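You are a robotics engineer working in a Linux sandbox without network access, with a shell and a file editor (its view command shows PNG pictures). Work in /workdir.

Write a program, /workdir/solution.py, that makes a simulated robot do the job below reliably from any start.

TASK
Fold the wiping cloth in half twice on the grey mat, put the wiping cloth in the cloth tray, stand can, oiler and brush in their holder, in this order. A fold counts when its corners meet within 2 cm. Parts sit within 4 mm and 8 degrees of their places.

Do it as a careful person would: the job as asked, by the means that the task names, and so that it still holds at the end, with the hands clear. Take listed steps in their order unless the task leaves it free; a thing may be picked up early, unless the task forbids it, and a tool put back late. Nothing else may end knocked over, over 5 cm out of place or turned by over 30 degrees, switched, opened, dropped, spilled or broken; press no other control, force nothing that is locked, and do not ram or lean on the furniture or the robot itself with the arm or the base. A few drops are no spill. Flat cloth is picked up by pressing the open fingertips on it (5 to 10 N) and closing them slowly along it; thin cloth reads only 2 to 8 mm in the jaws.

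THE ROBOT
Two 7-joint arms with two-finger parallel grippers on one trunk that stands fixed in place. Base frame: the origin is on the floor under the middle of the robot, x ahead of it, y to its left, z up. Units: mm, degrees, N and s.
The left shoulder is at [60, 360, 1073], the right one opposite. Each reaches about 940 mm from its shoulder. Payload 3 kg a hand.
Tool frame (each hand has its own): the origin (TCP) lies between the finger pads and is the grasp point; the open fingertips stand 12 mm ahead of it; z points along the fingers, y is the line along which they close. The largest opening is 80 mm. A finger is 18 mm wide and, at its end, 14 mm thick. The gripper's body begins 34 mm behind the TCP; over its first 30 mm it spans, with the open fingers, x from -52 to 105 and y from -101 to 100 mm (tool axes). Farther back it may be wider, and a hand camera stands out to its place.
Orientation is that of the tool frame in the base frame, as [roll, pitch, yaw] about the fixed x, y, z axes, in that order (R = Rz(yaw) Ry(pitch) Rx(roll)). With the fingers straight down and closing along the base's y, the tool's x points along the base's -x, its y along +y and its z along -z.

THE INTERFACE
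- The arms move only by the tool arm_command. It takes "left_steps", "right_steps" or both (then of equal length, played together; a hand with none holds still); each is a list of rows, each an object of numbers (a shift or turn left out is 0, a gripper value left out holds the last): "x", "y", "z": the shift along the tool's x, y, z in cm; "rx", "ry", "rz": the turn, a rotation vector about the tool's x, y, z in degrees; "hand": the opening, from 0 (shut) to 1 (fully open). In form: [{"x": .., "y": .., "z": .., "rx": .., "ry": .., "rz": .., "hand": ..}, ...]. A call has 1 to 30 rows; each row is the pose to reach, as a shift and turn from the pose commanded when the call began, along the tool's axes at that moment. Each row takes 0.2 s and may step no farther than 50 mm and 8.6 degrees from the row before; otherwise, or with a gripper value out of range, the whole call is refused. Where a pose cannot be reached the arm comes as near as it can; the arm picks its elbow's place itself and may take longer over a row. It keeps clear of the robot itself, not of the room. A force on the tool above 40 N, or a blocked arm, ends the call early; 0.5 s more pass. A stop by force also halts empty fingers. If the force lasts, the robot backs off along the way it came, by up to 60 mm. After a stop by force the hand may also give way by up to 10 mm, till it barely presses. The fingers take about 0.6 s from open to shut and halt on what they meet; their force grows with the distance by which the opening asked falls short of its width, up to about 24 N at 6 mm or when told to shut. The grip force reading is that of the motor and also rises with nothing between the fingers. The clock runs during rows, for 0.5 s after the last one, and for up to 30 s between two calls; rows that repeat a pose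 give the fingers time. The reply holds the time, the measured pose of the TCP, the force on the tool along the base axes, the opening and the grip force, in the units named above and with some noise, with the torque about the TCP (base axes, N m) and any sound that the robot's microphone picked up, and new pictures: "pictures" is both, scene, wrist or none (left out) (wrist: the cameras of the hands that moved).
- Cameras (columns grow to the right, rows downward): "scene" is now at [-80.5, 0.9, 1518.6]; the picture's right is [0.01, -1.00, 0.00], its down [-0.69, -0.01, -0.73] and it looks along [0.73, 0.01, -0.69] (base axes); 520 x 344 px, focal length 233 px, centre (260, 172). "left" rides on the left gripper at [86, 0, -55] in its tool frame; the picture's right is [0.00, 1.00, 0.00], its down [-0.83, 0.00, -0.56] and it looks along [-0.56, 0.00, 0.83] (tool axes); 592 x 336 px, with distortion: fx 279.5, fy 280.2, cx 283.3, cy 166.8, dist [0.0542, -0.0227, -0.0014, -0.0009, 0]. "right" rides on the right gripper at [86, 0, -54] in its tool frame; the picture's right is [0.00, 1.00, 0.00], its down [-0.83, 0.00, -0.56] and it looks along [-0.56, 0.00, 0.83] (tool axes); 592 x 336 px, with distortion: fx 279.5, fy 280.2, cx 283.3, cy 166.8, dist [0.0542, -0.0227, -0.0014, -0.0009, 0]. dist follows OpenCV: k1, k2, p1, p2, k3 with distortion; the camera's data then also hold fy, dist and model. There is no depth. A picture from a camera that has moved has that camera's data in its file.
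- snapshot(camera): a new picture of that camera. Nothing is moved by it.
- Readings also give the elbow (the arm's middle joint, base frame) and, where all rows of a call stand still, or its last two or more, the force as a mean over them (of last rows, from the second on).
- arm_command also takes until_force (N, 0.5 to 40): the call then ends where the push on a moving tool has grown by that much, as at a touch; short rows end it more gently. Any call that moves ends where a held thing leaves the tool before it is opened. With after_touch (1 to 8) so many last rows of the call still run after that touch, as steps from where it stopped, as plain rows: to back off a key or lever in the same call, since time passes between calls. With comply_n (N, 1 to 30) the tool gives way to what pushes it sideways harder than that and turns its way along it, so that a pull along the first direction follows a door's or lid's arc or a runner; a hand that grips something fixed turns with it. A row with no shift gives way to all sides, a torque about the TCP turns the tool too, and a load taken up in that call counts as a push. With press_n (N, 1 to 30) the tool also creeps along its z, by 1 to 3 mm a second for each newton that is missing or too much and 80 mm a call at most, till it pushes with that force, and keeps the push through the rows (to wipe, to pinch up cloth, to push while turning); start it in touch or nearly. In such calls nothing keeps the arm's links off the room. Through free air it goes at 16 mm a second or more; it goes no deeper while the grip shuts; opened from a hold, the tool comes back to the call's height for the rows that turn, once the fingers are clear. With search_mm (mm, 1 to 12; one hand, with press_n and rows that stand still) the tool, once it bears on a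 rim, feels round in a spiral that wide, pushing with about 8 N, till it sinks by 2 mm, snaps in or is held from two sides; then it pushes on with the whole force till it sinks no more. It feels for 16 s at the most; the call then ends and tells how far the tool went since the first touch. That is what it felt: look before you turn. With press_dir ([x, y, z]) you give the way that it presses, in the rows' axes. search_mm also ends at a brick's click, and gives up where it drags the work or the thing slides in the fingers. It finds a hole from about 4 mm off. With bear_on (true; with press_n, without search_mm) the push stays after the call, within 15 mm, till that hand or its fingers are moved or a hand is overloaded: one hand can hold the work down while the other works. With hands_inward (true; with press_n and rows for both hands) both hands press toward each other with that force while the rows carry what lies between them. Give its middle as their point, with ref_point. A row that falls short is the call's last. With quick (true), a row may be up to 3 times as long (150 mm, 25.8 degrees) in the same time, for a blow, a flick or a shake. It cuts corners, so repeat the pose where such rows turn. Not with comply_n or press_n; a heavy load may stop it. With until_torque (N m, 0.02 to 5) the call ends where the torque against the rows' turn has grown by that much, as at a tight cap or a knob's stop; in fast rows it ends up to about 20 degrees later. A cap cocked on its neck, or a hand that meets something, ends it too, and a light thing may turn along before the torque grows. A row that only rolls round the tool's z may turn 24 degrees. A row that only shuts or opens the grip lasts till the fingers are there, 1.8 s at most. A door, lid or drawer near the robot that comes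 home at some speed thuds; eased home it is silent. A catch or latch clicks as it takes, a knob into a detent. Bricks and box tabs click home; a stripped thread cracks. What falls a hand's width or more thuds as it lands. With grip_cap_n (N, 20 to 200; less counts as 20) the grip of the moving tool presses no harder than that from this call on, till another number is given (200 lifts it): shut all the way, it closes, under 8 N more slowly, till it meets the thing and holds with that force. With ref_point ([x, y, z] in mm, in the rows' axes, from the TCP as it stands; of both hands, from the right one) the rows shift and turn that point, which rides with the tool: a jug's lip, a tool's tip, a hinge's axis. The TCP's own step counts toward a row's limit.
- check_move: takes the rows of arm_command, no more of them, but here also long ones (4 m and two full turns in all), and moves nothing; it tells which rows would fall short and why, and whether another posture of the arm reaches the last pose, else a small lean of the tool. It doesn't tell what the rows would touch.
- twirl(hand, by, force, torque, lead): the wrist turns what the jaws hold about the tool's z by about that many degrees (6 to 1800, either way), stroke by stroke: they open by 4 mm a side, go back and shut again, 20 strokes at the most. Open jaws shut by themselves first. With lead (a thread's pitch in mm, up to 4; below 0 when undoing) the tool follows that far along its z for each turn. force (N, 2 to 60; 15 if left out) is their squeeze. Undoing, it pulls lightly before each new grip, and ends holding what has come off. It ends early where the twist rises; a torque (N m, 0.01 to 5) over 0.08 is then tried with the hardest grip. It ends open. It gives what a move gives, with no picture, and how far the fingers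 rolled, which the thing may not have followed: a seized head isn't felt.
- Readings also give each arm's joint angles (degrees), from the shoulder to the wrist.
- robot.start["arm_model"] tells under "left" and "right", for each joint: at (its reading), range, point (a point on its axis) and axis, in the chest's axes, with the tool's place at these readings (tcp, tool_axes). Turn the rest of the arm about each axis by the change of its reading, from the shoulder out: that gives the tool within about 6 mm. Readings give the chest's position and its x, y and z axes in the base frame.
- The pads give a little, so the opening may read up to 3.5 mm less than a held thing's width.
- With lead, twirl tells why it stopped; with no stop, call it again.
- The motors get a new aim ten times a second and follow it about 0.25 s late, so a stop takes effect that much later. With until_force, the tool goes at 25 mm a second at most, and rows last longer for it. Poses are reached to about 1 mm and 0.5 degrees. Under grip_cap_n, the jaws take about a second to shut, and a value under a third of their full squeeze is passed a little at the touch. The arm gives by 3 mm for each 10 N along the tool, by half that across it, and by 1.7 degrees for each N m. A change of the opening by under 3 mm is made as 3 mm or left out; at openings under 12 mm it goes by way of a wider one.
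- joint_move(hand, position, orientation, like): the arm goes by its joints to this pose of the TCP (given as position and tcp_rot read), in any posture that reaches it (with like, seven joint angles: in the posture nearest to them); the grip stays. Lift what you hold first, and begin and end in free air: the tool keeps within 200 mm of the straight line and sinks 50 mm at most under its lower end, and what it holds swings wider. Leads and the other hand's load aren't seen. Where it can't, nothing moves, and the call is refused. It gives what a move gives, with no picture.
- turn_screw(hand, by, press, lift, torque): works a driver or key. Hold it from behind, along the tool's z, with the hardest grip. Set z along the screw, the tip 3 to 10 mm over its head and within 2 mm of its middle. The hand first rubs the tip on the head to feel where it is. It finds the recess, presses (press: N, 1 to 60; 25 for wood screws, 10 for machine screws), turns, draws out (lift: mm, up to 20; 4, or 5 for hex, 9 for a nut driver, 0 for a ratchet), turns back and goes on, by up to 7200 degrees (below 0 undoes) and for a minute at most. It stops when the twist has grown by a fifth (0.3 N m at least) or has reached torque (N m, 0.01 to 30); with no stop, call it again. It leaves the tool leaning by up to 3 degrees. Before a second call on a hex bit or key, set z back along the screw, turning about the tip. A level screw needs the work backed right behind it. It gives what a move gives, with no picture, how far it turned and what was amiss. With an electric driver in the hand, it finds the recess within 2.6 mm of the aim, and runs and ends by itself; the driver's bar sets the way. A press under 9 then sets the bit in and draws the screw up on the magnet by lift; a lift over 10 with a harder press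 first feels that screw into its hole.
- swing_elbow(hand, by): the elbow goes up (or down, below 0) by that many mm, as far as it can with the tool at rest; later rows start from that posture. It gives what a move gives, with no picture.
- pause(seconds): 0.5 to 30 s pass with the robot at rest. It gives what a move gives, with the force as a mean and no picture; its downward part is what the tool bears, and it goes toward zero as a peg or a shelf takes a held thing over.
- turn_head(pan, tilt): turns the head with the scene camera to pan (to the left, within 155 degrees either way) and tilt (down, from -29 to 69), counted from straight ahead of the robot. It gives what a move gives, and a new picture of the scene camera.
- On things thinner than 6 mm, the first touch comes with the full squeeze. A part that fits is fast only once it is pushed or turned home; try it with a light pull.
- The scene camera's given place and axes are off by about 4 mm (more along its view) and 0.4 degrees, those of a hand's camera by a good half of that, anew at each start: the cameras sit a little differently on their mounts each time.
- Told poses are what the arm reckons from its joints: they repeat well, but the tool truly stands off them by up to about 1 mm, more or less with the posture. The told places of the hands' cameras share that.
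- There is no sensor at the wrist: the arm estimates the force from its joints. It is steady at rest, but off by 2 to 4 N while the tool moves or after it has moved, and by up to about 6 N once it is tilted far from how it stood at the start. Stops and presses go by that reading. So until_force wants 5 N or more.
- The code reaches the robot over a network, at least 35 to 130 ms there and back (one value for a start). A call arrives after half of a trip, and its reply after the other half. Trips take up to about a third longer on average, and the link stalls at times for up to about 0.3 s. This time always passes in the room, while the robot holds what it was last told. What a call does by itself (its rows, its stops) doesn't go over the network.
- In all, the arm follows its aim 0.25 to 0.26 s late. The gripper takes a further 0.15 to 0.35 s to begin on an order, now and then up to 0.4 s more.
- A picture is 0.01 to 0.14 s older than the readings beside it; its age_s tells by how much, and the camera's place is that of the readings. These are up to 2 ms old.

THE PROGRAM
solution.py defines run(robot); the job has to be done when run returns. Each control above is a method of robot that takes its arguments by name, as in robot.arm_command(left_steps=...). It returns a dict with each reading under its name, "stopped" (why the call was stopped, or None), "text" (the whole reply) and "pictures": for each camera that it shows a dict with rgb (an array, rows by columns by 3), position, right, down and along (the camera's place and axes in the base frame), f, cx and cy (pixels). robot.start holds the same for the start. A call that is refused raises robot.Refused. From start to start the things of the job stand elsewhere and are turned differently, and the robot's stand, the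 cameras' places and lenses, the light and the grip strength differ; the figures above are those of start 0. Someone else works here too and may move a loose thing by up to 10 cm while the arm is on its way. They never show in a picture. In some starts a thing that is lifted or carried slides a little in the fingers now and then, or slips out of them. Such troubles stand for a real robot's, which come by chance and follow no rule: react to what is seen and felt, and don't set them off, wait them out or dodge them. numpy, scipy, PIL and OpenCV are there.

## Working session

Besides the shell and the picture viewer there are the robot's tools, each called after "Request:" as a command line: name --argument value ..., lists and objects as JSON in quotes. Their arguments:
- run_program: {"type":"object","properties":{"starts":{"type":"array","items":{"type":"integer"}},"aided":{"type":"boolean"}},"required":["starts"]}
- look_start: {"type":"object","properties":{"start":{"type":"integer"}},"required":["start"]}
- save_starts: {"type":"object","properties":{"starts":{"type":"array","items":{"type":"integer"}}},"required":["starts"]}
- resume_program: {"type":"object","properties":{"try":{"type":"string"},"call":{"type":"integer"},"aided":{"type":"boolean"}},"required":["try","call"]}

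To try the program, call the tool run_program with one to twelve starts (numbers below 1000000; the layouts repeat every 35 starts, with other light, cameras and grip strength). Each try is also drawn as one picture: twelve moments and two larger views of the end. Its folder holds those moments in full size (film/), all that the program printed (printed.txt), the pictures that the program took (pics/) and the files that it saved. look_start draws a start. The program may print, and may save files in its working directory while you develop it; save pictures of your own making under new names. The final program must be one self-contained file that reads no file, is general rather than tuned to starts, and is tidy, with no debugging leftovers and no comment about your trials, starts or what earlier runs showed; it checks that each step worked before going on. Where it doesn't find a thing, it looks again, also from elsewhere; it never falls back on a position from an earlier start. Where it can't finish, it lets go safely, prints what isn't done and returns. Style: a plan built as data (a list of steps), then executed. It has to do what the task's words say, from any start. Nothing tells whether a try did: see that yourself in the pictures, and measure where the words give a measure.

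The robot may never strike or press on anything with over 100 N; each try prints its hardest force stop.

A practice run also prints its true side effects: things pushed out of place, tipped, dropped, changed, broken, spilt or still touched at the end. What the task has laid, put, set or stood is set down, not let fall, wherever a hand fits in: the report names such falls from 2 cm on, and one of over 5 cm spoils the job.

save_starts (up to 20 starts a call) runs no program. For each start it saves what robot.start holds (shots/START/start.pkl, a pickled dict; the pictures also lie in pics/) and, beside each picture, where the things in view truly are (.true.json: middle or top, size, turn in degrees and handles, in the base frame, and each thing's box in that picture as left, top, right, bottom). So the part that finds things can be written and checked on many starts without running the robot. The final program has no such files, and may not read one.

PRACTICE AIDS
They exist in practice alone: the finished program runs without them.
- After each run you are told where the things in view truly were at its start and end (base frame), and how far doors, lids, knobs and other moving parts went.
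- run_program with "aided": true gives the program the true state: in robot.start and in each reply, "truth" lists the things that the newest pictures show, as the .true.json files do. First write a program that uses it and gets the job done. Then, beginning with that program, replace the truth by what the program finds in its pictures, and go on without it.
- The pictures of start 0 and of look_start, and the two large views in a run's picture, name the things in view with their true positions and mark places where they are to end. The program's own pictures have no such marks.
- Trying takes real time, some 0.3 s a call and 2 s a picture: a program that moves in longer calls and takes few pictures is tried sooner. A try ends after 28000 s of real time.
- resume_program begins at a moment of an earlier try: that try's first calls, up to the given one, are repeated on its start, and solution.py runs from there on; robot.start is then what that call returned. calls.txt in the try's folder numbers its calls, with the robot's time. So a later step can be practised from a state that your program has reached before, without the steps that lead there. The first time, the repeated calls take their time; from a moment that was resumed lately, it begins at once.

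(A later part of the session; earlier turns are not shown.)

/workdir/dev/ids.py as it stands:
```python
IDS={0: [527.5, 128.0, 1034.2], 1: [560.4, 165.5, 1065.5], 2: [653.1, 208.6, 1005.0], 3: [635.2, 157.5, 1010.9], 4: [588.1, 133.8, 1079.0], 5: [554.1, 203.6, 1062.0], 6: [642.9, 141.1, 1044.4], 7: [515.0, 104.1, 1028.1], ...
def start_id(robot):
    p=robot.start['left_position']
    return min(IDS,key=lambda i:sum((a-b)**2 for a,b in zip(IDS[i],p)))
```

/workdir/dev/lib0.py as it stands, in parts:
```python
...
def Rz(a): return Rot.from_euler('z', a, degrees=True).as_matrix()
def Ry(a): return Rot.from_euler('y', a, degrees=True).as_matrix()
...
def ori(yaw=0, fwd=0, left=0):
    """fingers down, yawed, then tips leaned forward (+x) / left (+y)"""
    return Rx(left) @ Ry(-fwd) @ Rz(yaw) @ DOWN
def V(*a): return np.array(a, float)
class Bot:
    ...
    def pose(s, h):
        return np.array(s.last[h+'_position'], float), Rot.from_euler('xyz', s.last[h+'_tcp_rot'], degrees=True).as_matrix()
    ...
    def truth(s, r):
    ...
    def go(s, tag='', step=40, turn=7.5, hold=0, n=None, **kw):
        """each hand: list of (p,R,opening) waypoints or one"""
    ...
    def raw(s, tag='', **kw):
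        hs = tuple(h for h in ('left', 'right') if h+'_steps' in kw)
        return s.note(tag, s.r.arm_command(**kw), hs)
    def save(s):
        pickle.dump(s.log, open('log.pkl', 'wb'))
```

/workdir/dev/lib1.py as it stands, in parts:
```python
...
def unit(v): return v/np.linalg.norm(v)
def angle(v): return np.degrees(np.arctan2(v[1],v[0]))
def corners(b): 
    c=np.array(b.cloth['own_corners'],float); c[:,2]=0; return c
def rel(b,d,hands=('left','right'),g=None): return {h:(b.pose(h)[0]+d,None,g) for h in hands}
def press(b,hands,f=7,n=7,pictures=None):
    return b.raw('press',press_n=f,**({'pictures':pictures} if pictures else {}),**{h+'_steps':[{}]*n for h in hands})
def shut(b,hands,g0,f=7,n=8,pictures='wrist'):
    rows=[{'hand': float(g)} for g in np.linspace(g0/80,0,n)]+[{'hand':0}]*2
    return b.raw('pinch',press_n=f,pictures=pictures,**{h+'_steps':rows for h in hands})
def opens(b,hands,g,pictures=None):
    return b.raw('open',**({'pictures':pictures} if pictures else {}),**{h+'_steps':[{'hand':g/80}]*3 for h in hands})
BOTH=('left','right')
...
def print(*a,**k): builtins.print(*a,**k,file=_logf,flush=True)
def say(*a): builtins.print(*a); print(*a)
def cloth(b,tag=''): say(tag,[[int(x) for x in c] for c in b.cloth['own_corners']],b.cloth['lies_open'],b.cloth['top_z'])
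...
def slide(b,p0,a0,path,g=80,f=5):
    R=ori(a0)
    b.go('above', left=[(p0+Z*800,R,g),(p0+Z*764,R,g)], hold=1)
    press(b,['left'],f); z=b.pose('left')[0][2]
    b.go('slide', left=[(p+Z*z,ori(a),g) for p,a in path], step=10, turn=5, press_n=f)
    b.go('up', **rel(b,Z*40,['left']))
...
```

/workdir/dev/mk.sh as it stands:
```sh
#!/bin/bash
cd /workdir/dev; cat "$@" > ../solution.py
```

Request:
run_program --starts '[1,2,3]' --aided true

```text
start 1: the program ran to its end; ended at 81 s after 30 calls; force stops 0; side effects: none; picture: runs/008_start1/film.png
truly, at the start (base frame, mm): wiping cloth middle [765.0, 195.0, 742.0], its own corners [[604.0, 327.0, 741.0], [633.0, 33.0, 741.0], [926.0, 79.0, 741.0], [899.0, 343.0, 741.0]], 95% lying open; grey mat top [760.0, 200.0, 740.0], turned -90.0 degrees; cloth tray top [818.0, -135.0, 744.0], turned -90.0 degrees; cleaner can middle [628.0, -323.0, 802.0], turned -94.0 degrees; oiler middle [731.0, -333.0, 792.0], turned -125.0 degrees; dusting brush middle [849.0, -315.0, 799.0], turned -89.0 degrees; cloth tray middle [818.0, -135.0, 755.0], turned -90.0 degrees
truly, at the end (base frame, mm): wiping cloth middle [663.0, 160.0, 746.0], its own corners [[754.0, 114.0, 743.0], [714.0, 111.0, 741.0], [724.0, 89.0, 741.0], [734.0, 90.0, 752.0]], 28% lying open; grey mat top [760.0, 200.0, 740.0], turned -90.0 degrees; cloth tray top [818.0, -135.0, 744.0], turned -90.0 degrees; cleaner can middle [628.0, -323.0, 802.0], turned -94.0 degrees; oiler middle [731.0, -333.0, 792.0], turned -125.0 degrees; dusting brush middle [849.0, -315.0, 799.0], turned -89.0 degrees; cloth tray middle [818.0, -135.0, 755.0], turned -90.0 degrees
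pre [[561, 309, 741], [564, 14, 741], [859, 21, 741], [853, 317, 741]] 0.99 745.0
2.7 2.4
hang [[750, 308, 752], [744, 11, 753], [754, 12, 755], [754, 309, 755]] 0.12 901.0
fold1 [[730, 309, 741], [729, 10, 741], [733, 12, 743], [732, 311, 743]] 0.51 755.0
turn [[861, 89, 741], [564, 80, 741], [566, 77, 743], [863, 87, 743]] 0.5 755.0
3.7 2.4
hang [[779, 115, 741], [717, 107, 741], [735, 88, 748], [762, 87, 749]] 0.08 898.0
fold2 [[754, 114, 743], [714, 111, 741], [724, 89, 741], [734, 90, 752]] 0.28 769.0

start 2: the program ran to its end; ended at 73 s after 30 calls; force stops 0; side effects: none; picture: runs/008_start2/film.png
truly, at the start (base frame, mm): wiping cloth middle [765.0, 195.0, 742.0], its own corners [[604.0, 327.0, 741.0], [633.0, 33.0, 741.0], [926.0, 79.0, 741.0], [899.0, 343.0, 741.0]], 95% lying open; grey mat top [760.0, 200.0, 740.0], turned -90.0 degrees; cloth tray top [818.0, -135.0, 744.0], turned -90.0 degrees; cleaner can middle [600.0, -264.0, 802.0], turned -120.0 degrees; oiler middle [651.0, -328.0, 792.0], turned -87.0 degrees; dusting brush middle [716.0, -311.0, 799.0], turned -97.0 degrees; cloth tray middle [818.0, -135.0, 755.0], turned -90.0 degrees
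truly, at the end (base frame, mm): wiping cloth middle [646.0, 150.0, 744.0], its own corners [[719.0, 80.0, 741.0], [712.0, 74.0, 741.0], [702.0, 72.0, 741.0], [720.0, 82.0, 742.0]], 26% lying open; grey mat top [760.0, 200.0, 740.0], turned -90.0 degrees; cloth tray top [818.0, -135.0, 744.0], turned -90.0 degrees; cleaner can middle [600.0, -264.0, 802.0], turned -120.0 degrees; oiler middle [651.0, -328.0, 792.0], turned -87.0 degrees; dusting brush middle [716.0, -311.0, 799.0], turned -97.0 degrees; cloth tray middle [818.0, -135.0, 755.0], turned -90.0 degrees
pre [[558, 308, 741], [569, 12, 741], [862, 29, 741], [851, 322, 741]] 0.99 749.0
2.4 2.4
hang [[754, 307, 753], [752, 11, 753], [761, 13, 755], [759, 309, 756]] 0.1 901.0
fold1 [[730, 309, 741], [730, 10, 741], [733, 12, 743], [732, 310, 743]] 0.51 755.0
turn [[863, 92, 741], [565, 81, 741], [568, 79, 743], [864, 90, 743]] 0.52 755.0
10.9 5.3
hang [[762, 82, 758], [736, 73, 759], [730, 74, 761], [764, 83, 760]] 0.08 904.0
fold2 [[719, 80, 741], [712, 74, 741], [702, 72, 741], [720, 82, 742]] 0.26 761.0

start 3: the program ran to its end; ended at 80 s after 30 calls; force stops 0; side effects: none; picture: runs/008_start3/film.png
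truly, at the start (base frame, mm): wiping cloth middle [765.0, 195.0, 742.0], its own corners [[604.0, 327.0, 741.0], [633.0, 33.0, 741.0], [926.0, 79.0, 741.0], [899.0, 343.0, 741.0]], 95% lying open; grey mat top [760.0, 200.0, 740.0], turned -90.0 degrees; cloth tray top [818.0, -135.0, 744.0], turned -90.0 degrees; cleaner can middle [596.0, -336.0, 802.0], turned -70.0 degrees; oiler middle [828.0, -326.0, 792.0], turned -91.0 degrees; dusting brush middle [704.0, -327.0, 799.0], turned -98.0 degrees; cloth tray middle [818.0, -135.0, 755.0], turned -90.0 degrees
truly, at the end (base frame, mm): wiping cloth middle [655.0, 168.0, 745.0], its own corners [[725.0, 235.0, 743.0], [734.0, 232.0, 744.0], [737.0, 234.0, 746.0], [720.0, 231.0, 741.0]], 26% lying open; grey mat top [760.0, 200.0, 740.0], turned -90.0 degrees; cloth tray top [818.0, -135.0, 744.0], turned -90.0 degrees; cleaner can middle [596.0, -336.0, 802.0], turned -70.0 degrees; oiler middle [828.0, -326.0, 792.0], turned -91.0 degrees; dusting brush middle [704.0, -327.0, 799.0], turned -98.0 degrees; cloth tray middle [818.0, -135.0, 755.0], turned -90.0 degrees
pre [[559, 308, 741], [569, 12, 741], [863, 28, 741], [853, 321, 741]] 1.0 748.0
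2.5 2.5
hang [[753, 307, 753], [751, 11, 753], [760, 13, 755], [759, 310, 756]] 0.1 902.0
fold1 [[730, 310, 741], [730, 10, 741], [732, 12, 743], [733, 311, 742]] 0.51 756.0
turn [[564, 239, 741], [861, 229, 741], [859, 231, 743], [562, 241, 742]] 0.51 756.0
4.5 3.1
hang [[752, 232, 748], [755, 232, 747], [756, 232, 751], [748, 231, 750]] 0.06 902.0
fold2 [[725, 235, 743], [734, 232, 744], [737, 234, 746], [720, 231, 741]] 0.26 770.0
```

```bash
cd /workdir; cat > dev/last.py <<'E'
import glob,subprocess,os,sys
# last.py runs cols scale idx...  e.g. l-1 r-2
fs=[]
from PIL import Image, ImageDraw
cols=int(sys.argv[2]); sc=float(sys.argv[3])
for r in sys.argv[1].split(','):
    run=sorted(glob.glob(f'/workdir/runs/{r}*'))[0]
    for t in sys.argv[4:]:
        c={'l':'left','r':'right','s':'scene'}[t[0]]
        fs.append(sorted(glob.glob(f'{run}/pics/*_{c}.png'))[int(t[1:])])
W,H=int(592*sc),int(340*sc)
im=Image.new('RGB',(W*cols,H*(-(-len(fs)//cols))))
for i,f in enumerate(fs):
    a=Image.open(f).convert('RGB'); k=min(W/a.width,H/a.height); a=a.resize((int(a.width*k),int(a.height*k)),Image.LANCZOS)
    ImageDraw.Draw(a).text((3,3),f.split('/')[-3]+' '+os.path.basename(f),fill=(255,0,0))
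    im.paste(a,(i%cols*W,i//cols*H))
im.save('/workdir/pics/m.png')
E
python3 dev/last.py 008_start1,008_start2,008_start3 4 0.75 l-5 r-5 l-4 r-4 l-3 r-3 l-2 l-1; for i in 1 2 3; do tail -22 runs/008_start$i/log.txt | grep -E "pinch|press|\['" | cut -c1-250; done
```

```text
[22] press t=60.0 real=150 stop=None | l [710.2, 218.6, 754.6] [179.9, 7.8, 92.0] F[-0.8, -0.1, 8.3] o=49.6 g=0.1 | r [713.7, 97.3, 756.0] [-179.8, 8.3, -87.9] F[-0.7, -0.7, 7.2] o=50.0 g=0.8
[23] pinch t=66.0 real=177 stop=None | l [710.1, 217.9, 754.4] [-180.0, 7.7, 92.0] F[-1.1, -1.7, 6.8] o=3.7 g=23.9 | r [714.1, 97.8, 756.0] [-179.6, 8.5, -88.4] F[1.0, 0.2, 6.7] o=2.4 g=24.0
[22] press t=49.0 real=116 stop=None | l [710.8, 220.7, 754.4] [-180.0, 5.0, 92.1] F[-1.6, 1.0, 8.0] o=60.0 g=0.0 | r [715.2, 99.4, 755.6] [-179.9, 4.8, -87.7] F[-2.2, -0.6, 8.0] o=60.2 g=0.0
[23] pinch t=58.6 real=159 stop=None | l [710.2, 220.0, 754.6] [179.8, 5.1, 92.0] F[-1.6, 1.0, 8.0] o=10.9 g=29.7 | r [715.3, 99.8, 755.9] [-179.6, 5.2, -87.8] F[-1.2, 1.1, 8.1] o=5.3 g=5.9
[22] press t=55.6 real=125 stop=None | l [712.5, 222.1, 756.2] [180.0, 10.2, 88.2] F[-2.8, -0.1, 8.1] o=49.9 g=0.0 | r [707.5, 100.9, 754.4] [-180.0, 9.8, -91.4] F[-1.3, -3.7, 6.6] o=49.9 g=0.4
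[23] pinch t=64.2 real=162 stop=None | l [713.0, 222.1, 756.2] [179.9, 9.9, 88.2] F[-0.9, 0.4, 8.2] o=4.5 g=6.9 | r [706.9, 101.4, 754.3] [-179.8, 10.2, -91.8] F[-1.4, -0.7, 7.4] o=3.1 g=22.2
```

View /workdir/pics/m.png

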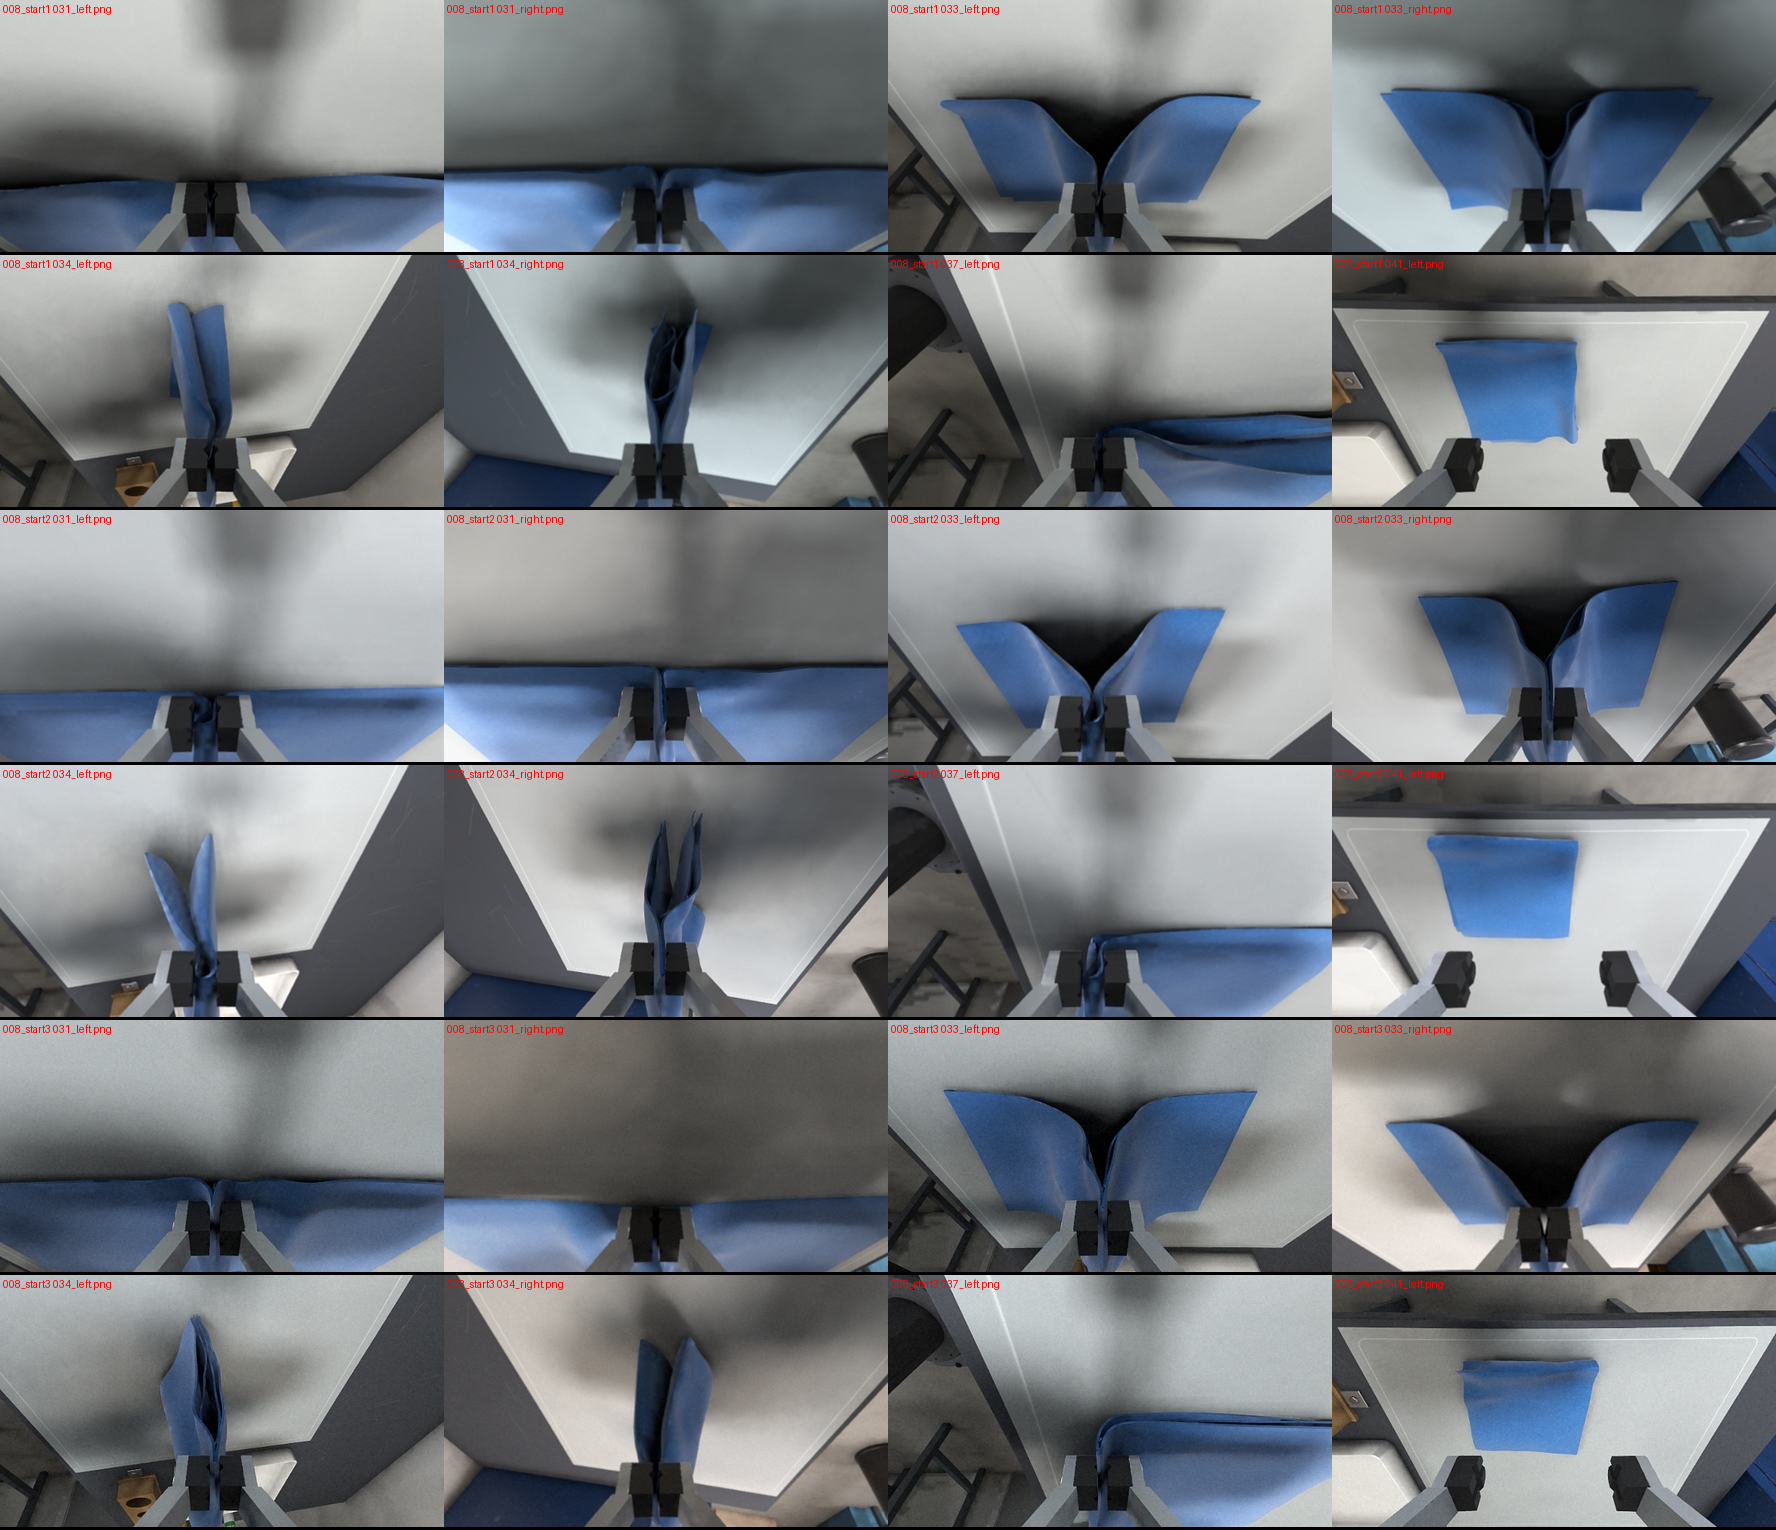

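```bash
cd /workdir/dev; cat >> lib1.py <<'E'
def spread(b):
    c=np.array(b.cloth['own_corners'],float)[:,:2]
    return round(max(np.linalg.norm(p-q) for p in c for q in c))
def spine(b,pl,pr,ang,g,f,lean,yc,x0,x1,n=12,tilt=0,pics=None):
    def RR(h,a,fwd=0): return Rz(a)@Ry(-fwd)@(ori(-90,0,-lean) if h=='left' else ori(90,0,lean))
    u=unit(pl-pr); off=12*np.sin(np.radians(lean))
    pl=pl+off*u; pr=pr-off*u
    b.go('above', left=[(pl+Z*850+u*30, RR('left',ang), g),(pl+Z*790, RR('left',ang), g),(pl+Z*763, RR('left',ang), g)], right=[(pr+Z*850-u*30, RR('right',ang), g),(pr+Z*790, RR('right',ang), g),(pr+Z*763, RR('right',ang), g)], hold=1)
    press(b,BOTH,f); r=shut(b,BOTH,g,f,n=n,pictures=pics); o=(r['left_opening'],r['right_opening'])
    pl,pr=b.pose('left')[0],b.pose('right')[0]
    W=np.linalg.norm(pl-pr)-1; H=148-g/2+754
    def both(x,z,fwd=0): return dict(left=(V(x,yc+W/2,z),RR('left',0,fwd),0), right=(V(x,yc-W/2,z),RR('right',0,fwd),0))
    b.go('lift', left=(pl+V(0,0,70), None, 0), right=(pr+V(0,0,70), None, 0), step=15)
    r=b.go('lift', **both(x0,H+25,10), step=15, hold=3, pictures=pics); say('open',o,r['left_opening'],r['right_opening'])
    b.go('lay', **both(x0-45,H-12,5), step=15)
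    b.go('lay', **both(x1+g/2-25,765,tilt), step=15, pictures=pics)
    opens(b,BOTH,30)
    b.go('up', **rel(b,V(-15,0,60)), step=15)
def upto_turn(b,turn=90):
    A,B,C,D=corners(b); u=unit(A-B); v=V(u[1],-u[0],0)
    slide(b,(A+B)/2+50*v,angle(v),[(V(565+50,160,0),0)])
    b.go('view', left=(V(600,170,950), ori(0), 60), pictures='wrist')
    A,B,C,D=corners(b); u=unit(A+D-B-C); v=V(u[1],-u[0],0); ang=angle(v)
    spine(b,(A+D)/2-14*u+v,(B+C)/2+14*u+v,ang,40,7,0,160,745,600,tilt=15)
    b.go('view', left=(V(600,170,950), ori(0), 60), right=(V(560,-120,950), ori(90), 80), pictures='wrist'); cloth(b,'fold1')
    A,B,C,D=corners(b); u=unit(A+D-B-C); v=V(u[1],-u[0],0); ang=angle(v)
    p=(A+B+C+D)/4-v*74
    slide(b,p,ang,[(V(700,160,0),turn*0.15),(V(711,160,0),turn)])
    b.go('view', left=(V(711,260,900), ori(-90), 60), pictures='wrist')
E
cat > e6.py <<'E'
def run(robot):
    b = Bot(robot); b.truth(robot.start); k=start_id(robot)
    g,f,lean,iso,iss,n,T={0:(60,10,3,13,13,12,1),1:(70,10,3,13,13,12,2),2:(60,10,6,20,13,12,3),3:(70,7,6,20,13,12,1),4:(60,7,3,16,10,24,2),5:(80,10,6,18,15,16,3),
      6:(50,10,3,16,10,12,1),7:(70,10,6,18,18,24,2)}[k]
    say('variant',g,f,lean,iso,iss,n,T)
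    upto_turn(b,90)
    A,B,C,D=corners(b); v=-unit(A+D-B-C); u=V(-v[1],v[0],0); ang=angle(v)
    p=(A+B+C+D)/4+v*5
    spine(b,p-iso*u,p-(148-iss)*u,ang,g,f,lean,160,745,600,n=n,tilt=20,pics='wrist')
    b.go('view', left=(V(580,190,900), ori(0), 60), right=(V(560,-120,950), ori(90), 80), pictures='wrist'); cloth(b,f'fold2 {spread(b)}')
    b.go('away', left=(V(560,380,950), ori(0), 60))
    xs=corners(b)[:,0].mean()-146
    g,x={1:(70,xs-8+35),2:(70,xs+10+35),3:(80,xs+10+40)}[T]; R=ori(90)
    b.go('above', right=[(V(x,160,850),R,g),(V(x,160,768),R,g)], hold=1)
    press(b,['right'],10,n=8); r=shut(b,['right'],g,10,n=14); o=r['right_opening']
    r=b.go('lift', right=[(V(x+20,160,830),R,0),(V(x+50,150,900),R,0)], step=15, pictures='wrist'); say('carry',o,r['right_opening'],spread(b))
    b.go('carry', right=[(V(885,-135,885),ori(90,25),0)], step=20, hold=3)
    b.go('lay', right=[(V(850,-135,850),ori(90,18),0),(V(745+g/2,-135,770),R,0)], step=15, pictures='wrist')
    press(b,['right'],5,n=6)
    b.raw('spread',right_steps=[{'hand':float(h)} for h in np.linspace(0,g/80,10)],press_n=5)
    b.go('view', right=[(V(745+g/2,-135,850),R,g),(V(720,-135,900),ori(0),80)], pictures='wrist'); cloth(b,f'tray {spread(b)}')
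    b.save()
E
./mk.sh lib0.py ids.py lib1.py e6.py
```

```text
(no output)
```

Request:
run_program --starts '[0,1,2,3,4,5,6,7]' --aided true

```text
start 0: the program crashed; ended at 16 s after 8 calls; force stops 0; side effects: ck cloth is still touched; picture: runs/009_start0/film.png
truly, at the start (base frame, mm): wiping cloth middle [765.0, 195.0, 742.0], its own corners [[604.0, 327.0, 741.0], [633.0, 33.0, 741.0], [926.0, 79.0, 741.0], [899.0, 343.0, 741.0]], 95% lying open; grey mat top [760.0, 200.0, 740.0], turned -90.0 degrees; cloth tray top [818.0, -135.0, 744.0], turned -90.0 degrees; cleaner can middle [654.0, -308.0, 802.0], turned -65.0 degrees; oiler middle [858.0, -324.0, 792.0], turned -79.0 degrees; dusting brush middle [785.0, -331.0, 799.0], turned -78.0 degrees
truly, at the end (base frame, mm): wiping cloth middle [729.0, 179.0, 741.0], its own corners [[569.0, 312.0, 741.0], [594.0, 17.0, 741.0], [887.0, 50.0, 741.0], [862.0, 337.0, 741.0]], 98% lying open; grey mat top [760.0, 200.0, 740.0], turned -90.0 degrees; cloth tray top [818.0, -135.0, 744.0], turned -90.0 degrees; cloth tray middle [818.0, -135.0, 755.0], turned -90.0 degrees
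variant 60 10 3 13 13 12 1
Traceback (most recent call last):
  File "solution.py", line 171, in run
    upto_turn(b,90)
    ~~~~~~~~~^^^^^^
  File "solution.py", line 160, in upto_turn
    spine(b,(A+D)/2-14*u+v,(B+C)/2+14*u+v,ang,40,7,0,160,745,600,tilt=15)
    ~~~~~^^^^^^^^^^^^^^^^^^^^^^^^^^^^^^^^^^^^^^^^^^^^^^^^^^^^^^^^^^^^^^^^
  File "solution.py", line 145, in spine
    press(b,BOTH,f); r=shut(b,BOTH,g,f,n=n,pictures=pics); o=(r['left_opening'],r['right_opening'])
                       ~~~~^^^^^^^^^^^^^^^^^^^^^^^^^^^^^^
  File "solution.py", line 97, in shut
    return b.raw('pinch',press_n=f,pictures=pictures,**{h+'_steps':rows for h in hands})
           ~~~~~^^^^^^^^^^^^^^^^^^^^^^^^^^^^^^^^^^^^^^^^^^^^^^^^^^^^^^^^^^^^^^^^^^^^^^^^
  File "solution.py", line 80, in raw
    return s.note(tag, s.r.arm_command(**kw), hs)
                       ~~~~~~~~~~~~~~~^^^^^^
Refused: pictures must be both, scene, wrist or none

start 1: the program crashed; ended at 15 s after 8 calls; force stops 0; side effects: ck cloth is still touched; picture: runs/009_start1/film.png
truly, at the start (base frame, mm): wiping cloth middle [765.0, 195.0, 742.0], its own corners [[604.0, 327.0, 741.0], [633.0, 33.0, 741.0], [926.0, 79.0, 741.0], [899.0, 343.0, 741.0]], 95% lying open; grey mat top [760.0, 200.0, 740.0], turned -90.0 degrees; cloth tray top [818.0, -135.0, 744.0], turned -90.0 degrees; cleaner can middle [628.0, -323.0, 802.0], turned -94.0 degrees; oiler middle [731.0, -333.0, 792.0], turned -125.0 degrees; dusting brush middle [849.0, -315.0, 799.0], turned -89.0 degrees; cloth tray middle [818.0, -135.0, 755.0], turned -90.0 degrees
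truly, at the end (base frame, mm): wiping cloth middle [712.0, 166.0, 741.0], its own corners [[558.0, 307.0, 741.0], [568.0, 11.0, 741.0], [861.0, 27.0, 741.0], [851.0, 320.0, 741.0]], 99% lying open; grey mat top [760.0, 200.0, 740.0], turned -90.0 degrees; cloth tray top [818.0, -135.0, 744.0], turned -90.0 degrees; cloth tray middle [818.0, -135.0, 755.0], turned -90.0 degrees
variant 70 10 3 13 13 12 2
Traceback (most recent call last):
  File "solution.py", line 171, in run
    upto_turn(b,90)
    ~~~~~~~~~^^^^^^
  File "solution.py", line 160, in upto_turn
    spine(b,(A+D)/2-14*u+v,(B+C)/2+14*u+v,ang,40,7,0,160,745,600,tilt=15)
    ~~~~~^^^^^^^^^^^^^^^^^^^^^^^^^^^^^^^^^^^^^^^^^^^^^^^^^^^^^^^^^^^^^^^^
  File "solution.py", line 145, in spine
    press(b,BOTH,f); r=shut(b,BOTH,g,f,n=n,pictures=pics); o=(r['left_opening'],r['right_opening'])
                       ~~~~^^^^^^^^^^^^^^^^^^^^^^^^^^^^^^
  File "solution.py", line 97, in shut
    return b.raw('pinch',press_n=f,pictures=pictures,**{h+'_steps':rows for h in hands})
           ~~~~~^^^^^^^^^^^^^^^^^^^^^^^^^^^^^^^^^^^^^^^^^^^^^^^^^^^^^^^^^^^^^^^^^^^^^^^^
  File "solution.py", line 80, in raw
    return s.note(tag, s.r.arm_command(**kw), hs)
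                       ~~~~~~~~~~~~~~~^^^^^^
Refused: pictures must be both, scene, wrist or none

start 2: the program crashed; ended at 14 s after 8 calls; force stops 0; side effects: ck cloth is still touched; picture: runs/009_start2/film.png
truly, at the start (base frame, mm): wiping cloth middle [765.0, 195.0, 742.0], its own corners [[604.0, 327.0, 741.0], [633.0, 33.0, 741.0], [926.0, 79.0, 741.0], [899.0, 343.0, 741.0]], 95% lying open; grey mat top [760.0, 200.0, 740.0], turned -90.0 degrees; cloth tray top [818.0, -135.0, 744.0], turned -90.0 degrees; cleaner can middle [600.0, -264.0, 802.0], turned -120.0 degrees; oiler middle [651.0, -328.0, 792.0], turned -87.0 degrees; dusting brush middle [716.0, -311.0, 799.0], turned -97.0 degrees; cloth tray middle [818.0, -135.0, 755.0], turned -90.0 degrees
truly, at the end (base frame, mm): wiping cloth middle [713.0, 166.0, 741.0], its own corners [[558.0, 306.0, 741.0], [571.0, 10.0, 741.0], [863.0, 28.0, 741.0], [851.0, 321.0, 741.0]], 100% lying open; grey mat top [760.0, 200.0, 740.0], turned -90.0 degrees; cloth tray top [818.0, -135.0, 744.0], turned -90.0 degrees; cleaner can middle [600.0, -264.0, 802.0], turned -120.0 degrees; cloth tray middle [818.0, -135.0, 755.0], turned -90.0 degrees
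variant 60 10 6 20 13 12 3
Traceback (most recent call last):
  File "solution.py", line 171, in run
    upto_turn(b,90)
    ~~~~~~~~~^^^^^^
  File "solution.py", line 160, in upto_turn
    spine(b,(A+D)/2-14*u+v,(B+C)/2+14*u+v,ang,40,7,0,160,745,600,tilt=15)
    ~~~~~^^^^^^^^^^^^^^^^^^^^^^^^^^^^^^^^^^^^^^^^^^^^^^^^^^^^^^^^^^^^^^^^
  File "solution.py", line 145, in spine
    press(b,BOTH,f); r=shut(b,BOTH,g,f,n=n,pictures=pics); o=(r['left_opening'],r['right_opening'])
                       ~~~~^^^^^^^^^^^^^^^^^^^^^^^^^^^^^^
  File "solution.py", line 97, in shut
    return b.raw('pinch',press_n=f,pictures=pictures,**{h+'_steps':rows for h in hands})
           ~~~~~^^^^^^^^^^^^^^^^^^^^^^^^^^^^^^^^^^^^^^^^^^^^^^^^^^^^^^^^^^^^^^^^^^^^^^^^
  File "solution.py", line 80, in raw
    return s.note(tag, s.r.arm_command(**kw), hs)
                       ~~~~~~~~~~~~~~~^^^^^^
Refused: pictures must be both, scene, wrist or none

start 3: the program crashed; ended at 15 s after 8 calls; force stops 0; side effects: ck cloth is still touched; picture: runs/009_start3/film.png
truly, at the start (base frame, mm): wiping cloth middle [765.0, 195.0, 742.0], its own corners [[604.0, 327.0, 741.0], [633.0, 33.0, 741.0], [926.0, 79.0, 741.0], [899.0, 343.0, 741.0]], 95% lying open; grey mat top [760.0, 200.0, 740.0], turned -90.0 degrees; cloth tray top [818.0, -135.0, 744.0], turned -90.0 degrees; cleaner can middle [596.0, -336.0, 802.0], turned -70.0 degrees; oiler middle [828.0, -326.0, 792.0], turned -91.0 degrees; dusting brush middle [704.0, -327.0, 799.0], turned -98.0 degrees; cloth tray middle [818.0, -135.0, 755.0], turned -90.0 degrees
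truly, at the end (base frame, mm): wiping cloth middle [713.0, 166.0, 741.0], its own corners [[559.0, 307.0, 741.0], [569.0, 11.0, 741.0], [862.0, 27.0, 741.0], [852.0, 320.0, 741.0]], 100% lying open; grey mat top [760.0, 200.0, 740.0], turned -90.0 degrees; cloth tray top [818.0, -135.0, 744.0], turned -90.0 degrees; cleaner can middle [596.0, -336.0, 802.0], turned -70.0 degrees; cloth tray middle [818.0, -135.0, 755.0], turned -90.0 degrees
variant 70 7 6 20 13 12 1
Traceback (most recent call last):
  File "solution.py", line 171, in run
    upto_turn(b,90)
    ~~~~~~~~~^^^^^^
  File "solution.py", line 160, in upto_turn
    spine(b,(A+D)/2-14*u+v,(B+C)/2+14*u+v,ang,40,7,0,160,745,600,tilt=15)
    ~~~~~^^^^^^^^^^^^^^^^^^^^^^^^^^^^^^^^^^^^^^^^^^^^^^^^^^^^^^^^^^^^^^^^
  File "solution.py", line 145, in spine
    press(b,BOTH,f); r=shut(b,BOTH,g,f,n=n,pictures=pics); o=(r['left_opening'],r['right_opening'])
                       ~~~~^^^^^^^^^^^^^^^^^^^^^^^^^^^^^^
  File "solution.py", line 97, in shut
    return b.raw('pinch',press_n=f,pictures=pictures,**{h+'_steps':rows for h in hands})
           ~~~~~^^^^^^^^^^^^^^^^^^^^^^^^^^^^^^^^^^^^^^^^^^^^^^^^^^^^^^^^^^^^^^^^^^^^^^^^
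  File "solution.py", line 80, in raw
    return s.note(tag, s.r.arm_command(**kw), hs)
                       ~~~~~~~~~~~~~~~^^^^^^
Refused: pictures must be both, scene, wrist or none

start 4: the program crashed; ended at 15 s after 8 calls; force stops 0; side effects: ck cloth is still touched; picture: runs/009_start4/film.png
truly, at the start (base frame, mm): wiping cloth middle [765.0, 195.0, 742.0], its own corners [[604.0, 327.0, 741.0], [633.0, 33.0, 741.0], [926.0, 79.0, 741.0], [899.0, 343.0, 741.0]], 95% lying open; grey mat top [760.0, 200.0, 740.0], turned -90.0 degrees; cloth tray top [818.0, -135.0, 744.0], turned -90.0 degrees; cleaner can middle [586.0, -308.0, 802.0], turned -89.0 degrees; oiler middle [734.0, -287.0, 792.0], turned -116.0 degrees; dusting brush middle [706.0, -337.0, 799.0], turned -56.0 degrees; cloth tray middle [818.0, -135.0, 755.0], turned -90.0 degrees
truly, at the end (base frame, mm): wiping cloth middle [712.0, 167.0, 741.0], its own corners [[558.0, 308.0, 741.0], [569.0, 12.0, 741.0], [862.0, 28.0, 741.0], [852.0, 321.0, 741.0]], 100% lying open; grey mat top [760.0, 200.0, 740.0], turned -90.0 degrees; cloth tray top [818.0, -135.0, 744.0], turned -90.0 degrees; cleaner can middle [586.0, -308.0, 802.0], turned -89.0 degrees; cloth tray middle [818.0, -135.0, 755.0], turned -90.0 degrees
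variant 60 7 3 16 10 24 2
Traceback (most recent call last):
  File "solution.py", line 171, in run
    upto_turn(b,90)
    ~~~~~~~~~^^^^^^
  File "solution.py", line 160, in upto_turn
    spine(b,(A+D)/2-14*u+v,(B+C)/2+14*u+v,ang,40,7,0,160,745,600,tilt=15)
    ~~~~~^^^^^^^^^^^^^^^^^^^^^^^^^^^^^^^^^^^^^^^^^^^^^^^^^^^^^^^^^^^^^^^^
  File "solution.py", line 145, in spine
    press(b,BOTH,f); r=shut(b,BOTH,g,f,n=n,pictures=pics); o=(r['left_opening'],r['right_opening'])
                       ~~~~^^^^^^^^^^^^^^^^^^^^^^^^^^^^^^
  File "solution.py", line 97, in shut
    return b.raw('pinch',press_n=f,pictures=pictures,**{h+'_steps':rows for h in hands})
           ~~~~~^^^^^^^^^^^^^^^^^^^^^^^^^^^^^^^^^^^^^^^^^^^^^^^^^^^^^^^^^^^^^^^^^^^^^^^^
  File "solution.py", line 80, in raw
    return s.note(tag, s.r.arm_command(**kw), hs)
                       ~~~~~~~~~~~~~~~^^^^^^
Refused: pictures must be both, scene, wrist or none

start 5: the program crashed; ended at 16 s after 8 calls; force stops 0; side effects: ck cloth is still touched; picture: runs/009_start5/film.png
truly, at the start (base frame, mm): wiping cloth middle [765.0, 195.0, 742.0], its own corners [[604.0, 327.0, 741.0], [633.0, 33.0, 741.0], [926.0, 79.0, 741.0], [899.0, 343.0, 741.0]], 95% lying open; grey mat top [760.0, 200.0, 740.0], turned -90.0 degrees; cloth tray top [818.0, -135.0, 744.0], turned -90.0 degrees; cleaner can middle [646.0, -328.0, 802.0], turned -85.0 degrees; oiler middle [732.0, -332.0, 792.0], turned -68.0 degrees; dusting brush middle [739.0, -285.0, 799.0], turned -76.0 degrees
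truly, at the end (base frame, mm): wiping cloth middle [713.0, 166.0, 741.0], its own corners [[559.0, 306.0, 741.0], [569.0, 11.0, 741.0], [862.0, 26.0, 741.0], [852.0, 320.0, 741.0]], 100% lying open; grey mat top [760.0, 200.0, 740.0], turned -90.0 degrees; cloth tray top [818.0, -135.0, 744.0], turned -90.0 degrees; cloth tray middle [818.0, -135.0, 755.0], turned -90.0 degrees
variant 80 10 6 18 15 16 3
Traceback (most recent call last):
  File "solution.py", line 171, in run
    upto_turn(b,90)
    ~~~~~~~~~^^^^^^
  File "solution.py", line 160, in upto_turn
    spine(b,(A+D)/2-14*u+v,(B+C)/2+14*u+v,ang,40,7,0,160,745,600,tilt=15)
    ~~~~~^^^^^^^^^^^^^^^^^^^^^^^^^^^^^^^^^^^^^^^^^^^^^^^^^^^^^^^^^^^^^^^^
  File "solution.py", line 145, in spine
    press(b,BOTH,f); r=shut(b,BOTH,g,f,n=n,pictures=pics); o=(r['left_opening'],r['right_opening'])
                       ~~~~^^^^^^^^^^^^^^^^^^^^^^^^^^^^^^
  File "solution.py", line 97, in shut
    return b.raw('pinch',press_n=f,pictures=pictures,**{h+'_steps':rows for h in hands})
           ~~~~~^^^^^^^^^^^^^^^^^^^^^^^^^^^^^^^^^^^^^^^^^^^^^^^^^^^^^^^^^^^^^^^^^^^^^^^^
  File "solution.py", line 80, in raw
    return s.note(tag, s.r.arm_command(**kw), hs)
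                       ~~~~~~~~~~~~~~~^^^^^^
Refused: pictures must be both, scene, wrist or none

start 6: the program crashed; ended at 14 s after 8 calls; force stops 0; side effects: none; picture: runs/009_start6/film.png
truly, at the start (base frame, mm): wiping cloth middle [765.0, 195.0, 742.0], its own corners [[604.0, 327.0, 741.0], [633.0, 33.0, 741.0], [926.0, 79.0, 741.0], [899.0, 343.0, 741.0]], 95% lying open; grey mat top [760.0, 200.0, 740.0], turned -90.0 degrees; cloth tray top [818.0, -135.0, 744.0], turned -90.0 degrees; cleaner can middle [593.0, -320.0, 802.0], turned -77.0 degrees; oiler middle [790.0, -349.0, 792.0], turned -107.0 degrees; dusting brush middle [780.0, -280.0, 799.0], turned -112.0 degrees; cloth tray middle [818.0, -135.0, 755.0], turned -90.0 degrees
truly, at the end (base frame, mm): wiping cloth middle [740.0, 185.0, 741.0], its own corners [[576.0, 315.0, 741.0], [609.0, 20.0, 741.0], [901.0, 63.0, 741.0], [870.0, 343.0, 741.0]], 98% lying open; grey mat top [760.0, 200.0, 740.0], turned -90.0 degrees; cloth tray top [818.0, -135.0, 744.0], turned -90.0 degrees; cloth tray middle [818.0, -135.0, 755.0], turned -90.0 degrees
variant 50 10 3 16 10 12 1
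Traceback (most recent call last):
  File "solution.py", line 171, in run
    upto_turn(b,90)
    ~~~~~~~~~^^^^^^
  File "solution.py", line 160, in upto_turn
    spine(b,(A+D)/2-14*u+v,(B+C)/2+14*u+v,ang,40,7,0,160,745,600,tilt=15)
    ~~~~~^^^^^^^^^^^^^^^^^^^^^^^^^^^^^^^^^^^^^^^^^^^^^^^^^^^^^^^^^^^^^^^^
  File "solution.py", line 145, in spine
    press(b,BOTH,f); r=shut(b,BOTH,g,f,n=n,pictures=pics); o=(r['left_opening'],r['right_opening'])
                       ~~~~^^^^^^^^^^^^^^^^^^^^^^^^^^^^^^
  File "solution.py", line 97, in shut
    return b.raw('pinch',press_n=f,pictures=pictures,**{h+'_steps':rows for h in hands})
           ~~~~~^^^^^^^^^^^^^^^^^^^^^^^^^^^^^^^^^^^^^^^^^^^^^^^^^^^^^^^^^^^^^^^^^^^^^^^^
  File "solution.py", line 80, in raw
    return s.note(tag, s.r.arm_command(**kw), hs)
                       ~~~~~~~~~~~~~~~^^^^^^
Refused: pictures must be both, scene, wrist or none

start 7: the program crashed; ended at 16 s after 8 calls; force stops 0; side effects: ck cloth is still touched; picture: runs/009_start7/film.png
truly, at the start (base frame, mm): wiping cloth middle [765.0, 195.0, 742.0], its own corners [[604.0, 327.0, 741.0], [633.0, 33.0, 741.0], [926.0, 79.0, 741.0], [899.0, 343.0, 741.0]], 95% lying open; grey mat top [760.0, 200.0, 740.0], turned -90.0 degrees; cloth tray top [818.0, -135.0, 744.0], turned -90.0 degrees; cleaner can middle [611.0, -287.0, 802.0], turned -114.0 degrees; oiler middle [692.0, -314.0, 792.0], turned -59.0 degrees; dusting brush middle [764.0, -346.0, 799.0], turned -54.0 degrees
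truly, at the end (base frame, mm): wiping cloth middle [713.0, 166.0, 741.0], its own corners [[558.0, 306.0, 741.0], [570.0, 11.0, 741.0], [862.0, 28.0, 741.0], [851.0, 320.0, 741.0]], 100% lying open; grey mat top [760.0, 200.0, 740.0], turned -90.0 degrees; cloth tray top [818.0, -135.0, 744.0], turned -90.0 degrees; cleaner can middle [611.0, -287.0, 802.0], turned -114.0 degrees; cloth tray middle [818.0, -135.0, 755.0], turned -90.0 degrees
variant 70 10 6 18 18 24 2
Traceback (most recent call last):
  File "solution.py", line 171, in run
    upto_turn(b,90)
    ~~~~~~~~~^^^^^^
  File "solution.py", line 160, in upto_turn
    spine(b,(A+D)/2-14*u+v,(B+C)/2+14*u+v,ang,40,7,0,160,745,600,tilt=15)
    ~~~~~^^^^^^^^^^^^^^^^^^^^^^^^^^^^^^^^^^^^^^^^^^^^^^^^^^^^^^^^^^^^^^^^
  File "solution.py", line 145, in spine
    press(b,BOTH,f); r=shut(b,BOTH,g,f,n=n,pictures=pics); o=(r['left_opening'],r['right_opening'])
                       ~~~~^^^^^^^^^^^^^^^^^^^^^^^^^^^^^^
  File "solution.py", line 97, in shut
    return b.raw('pinch',press_n=f,pictures=pictures,**{h+'_steps':rows for h in hands})
           ~~~~~^^^^^^^^^^^^^^^^^^^^^^^^^^^^^^^^^^^^^^^^^^^^^^^^^^^^^^^^^^^^^^^^^^^^^^^^
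  File "solution.py", line 80, in raw
    return s.note(tag, s.r.arm_command(**kw), hs)
                       ~~~~~~~~~~~~~~~^^^^^^
Refused: pictures must be both, scene, wrist or none
```

```bash
cd /workdir; for i in 0 6 1; do grep -E "^\[[1-3]\]" runs/009_start$i/log.txt | cut -c1-150; done
cd dev; cat > mock.py <<'E'
"""kinematic stand-in for the robot: catches refused calls and Python errors before a real try"""
import sys,pickle,runpy,json,os,numpy as np
from scipy.spatial.transform import Rotation as Rot
class Refused(Exception): pass
class Mock:
    Refused=Refused
    def __init__(s,k):
        s.start=pickle.load(open(f'/workdir/shots/{k}/start.pkl','rb')); s.start['truth']=json.load(open(f'/workdir/shots/{k}/pics/000_scene.true.json'))['things']; s.s=dict(s.start)
    def arm_command(s,**kw):
        assert kw.get('pictures','none') in ('both','scene','wrist','none'),kw
        for h in ('left','right'):
            rows=kw.get(h+'_steps')
            if rows is None: continue
            assert 1<=len(rows)<=30; json.dumps(rows)
            p=np.array(s.s[h+'_position']); R=Rot.from_euler('xyz',s.s[h+'_tcp_rot'],degrees=True); d0=np.zeros(3); w0=Rot.identity()
            for r in rows:
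                d=np.array([r.get(a,0) for a in 'xyz'])*10; w=Rot.from_rotvec([r.get('r'+a,0) for a in 'xyz'],degrees=True)
                assert np.linalg.norm(d-d0)<=50 and np.degrees((w0.inv()*w).magnitude())<=8.6,r
                d0,w0=d,w
                if 'hand' in r: assert 0<=r['hand']<=1; s.s[h+'_opening']=max(4.5,r['hand']*80)
            s.s[h+'_position']=list(p+R.apply(d0)); s.s[h+'_tcp_rot']=list((R*w0).as_euler('xyz',degrees=True))
        return dict(s.s)
    def __getattr__(s,n): return lambda **kw: dict(s.s)
os.makedirs('/tmp/mock',exist_ok=True); os.chdir('/tmp/mock')
runpy.run_path('/workdir/solution.py')['run'](Mock(int(sys.argv[1])))
E
python3 - <<'E'
s=open('lib1.py').read()
s=s.replace("return b.raw('pinch',press_n=f,pictures=pictures,","return b.raw('pinch',press_n=f,pictures=pictures or 'none',")
s=s.replace("def press(b,hands,f=7,n=7,pictures=None):\n","def press(b,hands,f=7,n=7,pictures=None):\n    for h in hands: b.raw('touch',until_force=5,**{h+'_steps':[{'z':0.4*i} for i in range(1,6)]})\n    n=4\n")
open('lib1.py','w').write(s)
E
cat > tail.py <<'E'
_run=run
def run(robot):
    import traceback
    try: _run(robot)
    except Exception as e:
        print(traceback.format_exc()); say('ERROR',repr(e)[:200])
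E
./mk.sh lib0.py ids.py lib1.py e6.py tail.py; python3 mock.py 3 | cut -c1-100
```

```text
[1] above t=2.4 real=2 stop=None | l [668.6, 185.1, 764.3] [-179.9, 0.0, -174.6] F[-0.3, -1.2, 0.4] o=80.0 g=0.1
[2] press t=4.3 real=5 stop=None | l [668.3, 185.2, 756.1] [-179.9, 0.1, -174.6] F[1.0, -1.9, 1.8] o=80.0 g=0.1
[3] slide t=6.1 real=9 stop=None | l [615.5, 160.0, 754.0] [-179.9, -0.1, -179.9] F[3.4, -1.0, 5.2] o=80.0 g=0.1
[1] above t=2.4 real=2 stop=None | l [667.8, 184.9, 763.7] [179.8, 0.1, -174.6] F[-0.6, -0.1, 1.2] o=80.0 g=0.0
[2] press t=4.4 real=4 stop=None | l [667.9, 184.8, 757.3] [179.8, 0.1, -174.6] F[-0.7, -0.5, 1.1] o=80.0 g=0.0
[3] slide t=6.2 real=8 stop=None | l [616.0, 159.3, 753.6] [-180.0, -0.2, -179.6] F[0.1, 1.5, 3.9] o=80.0 g=0.0
[1] above t=2.6 real=2 stop=None | l [668.8, 185.4, 764.0] [179.9, 0.2, -174.4] F[0.8, -2.2, 0.2] o=79.9 g=0.1
[2] press t=4.7 real=6 stop=None | l [669.0, 185.0, 754.1] [-180.0, 0.3, -174.4] F[-0.2, -0.9, 4.0] o=79.9 g=0.1
[3] slide t=6.5 real=11 stop=None | l [615.9, 160.1, 753.9] [180.0, -0.2, -179.8] F[0.3, -0.5, 2.6] o=79.9 g=0.0
variant 70 7 6 20 13 12 1
open (4.5, 4.5) 4.5 4.5
fold1 [[604, 327, 741], [633, 33, 741], [926, 79, 741], [899, 343, 741]] 0.95 765.0
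open (4.5, 4.5) 4.5 4.5
fold2 408 [[604, 327, 741], [633, 33, 741], [926, 79, 741], [899, 343, 741]] 0.95 765.0
carry 4.5 4.5 408
tray 408 [[604, 327, 741], [633, 33, 741], [926, 79, 741], [899, 343, 741]] 0.95 765.0
```

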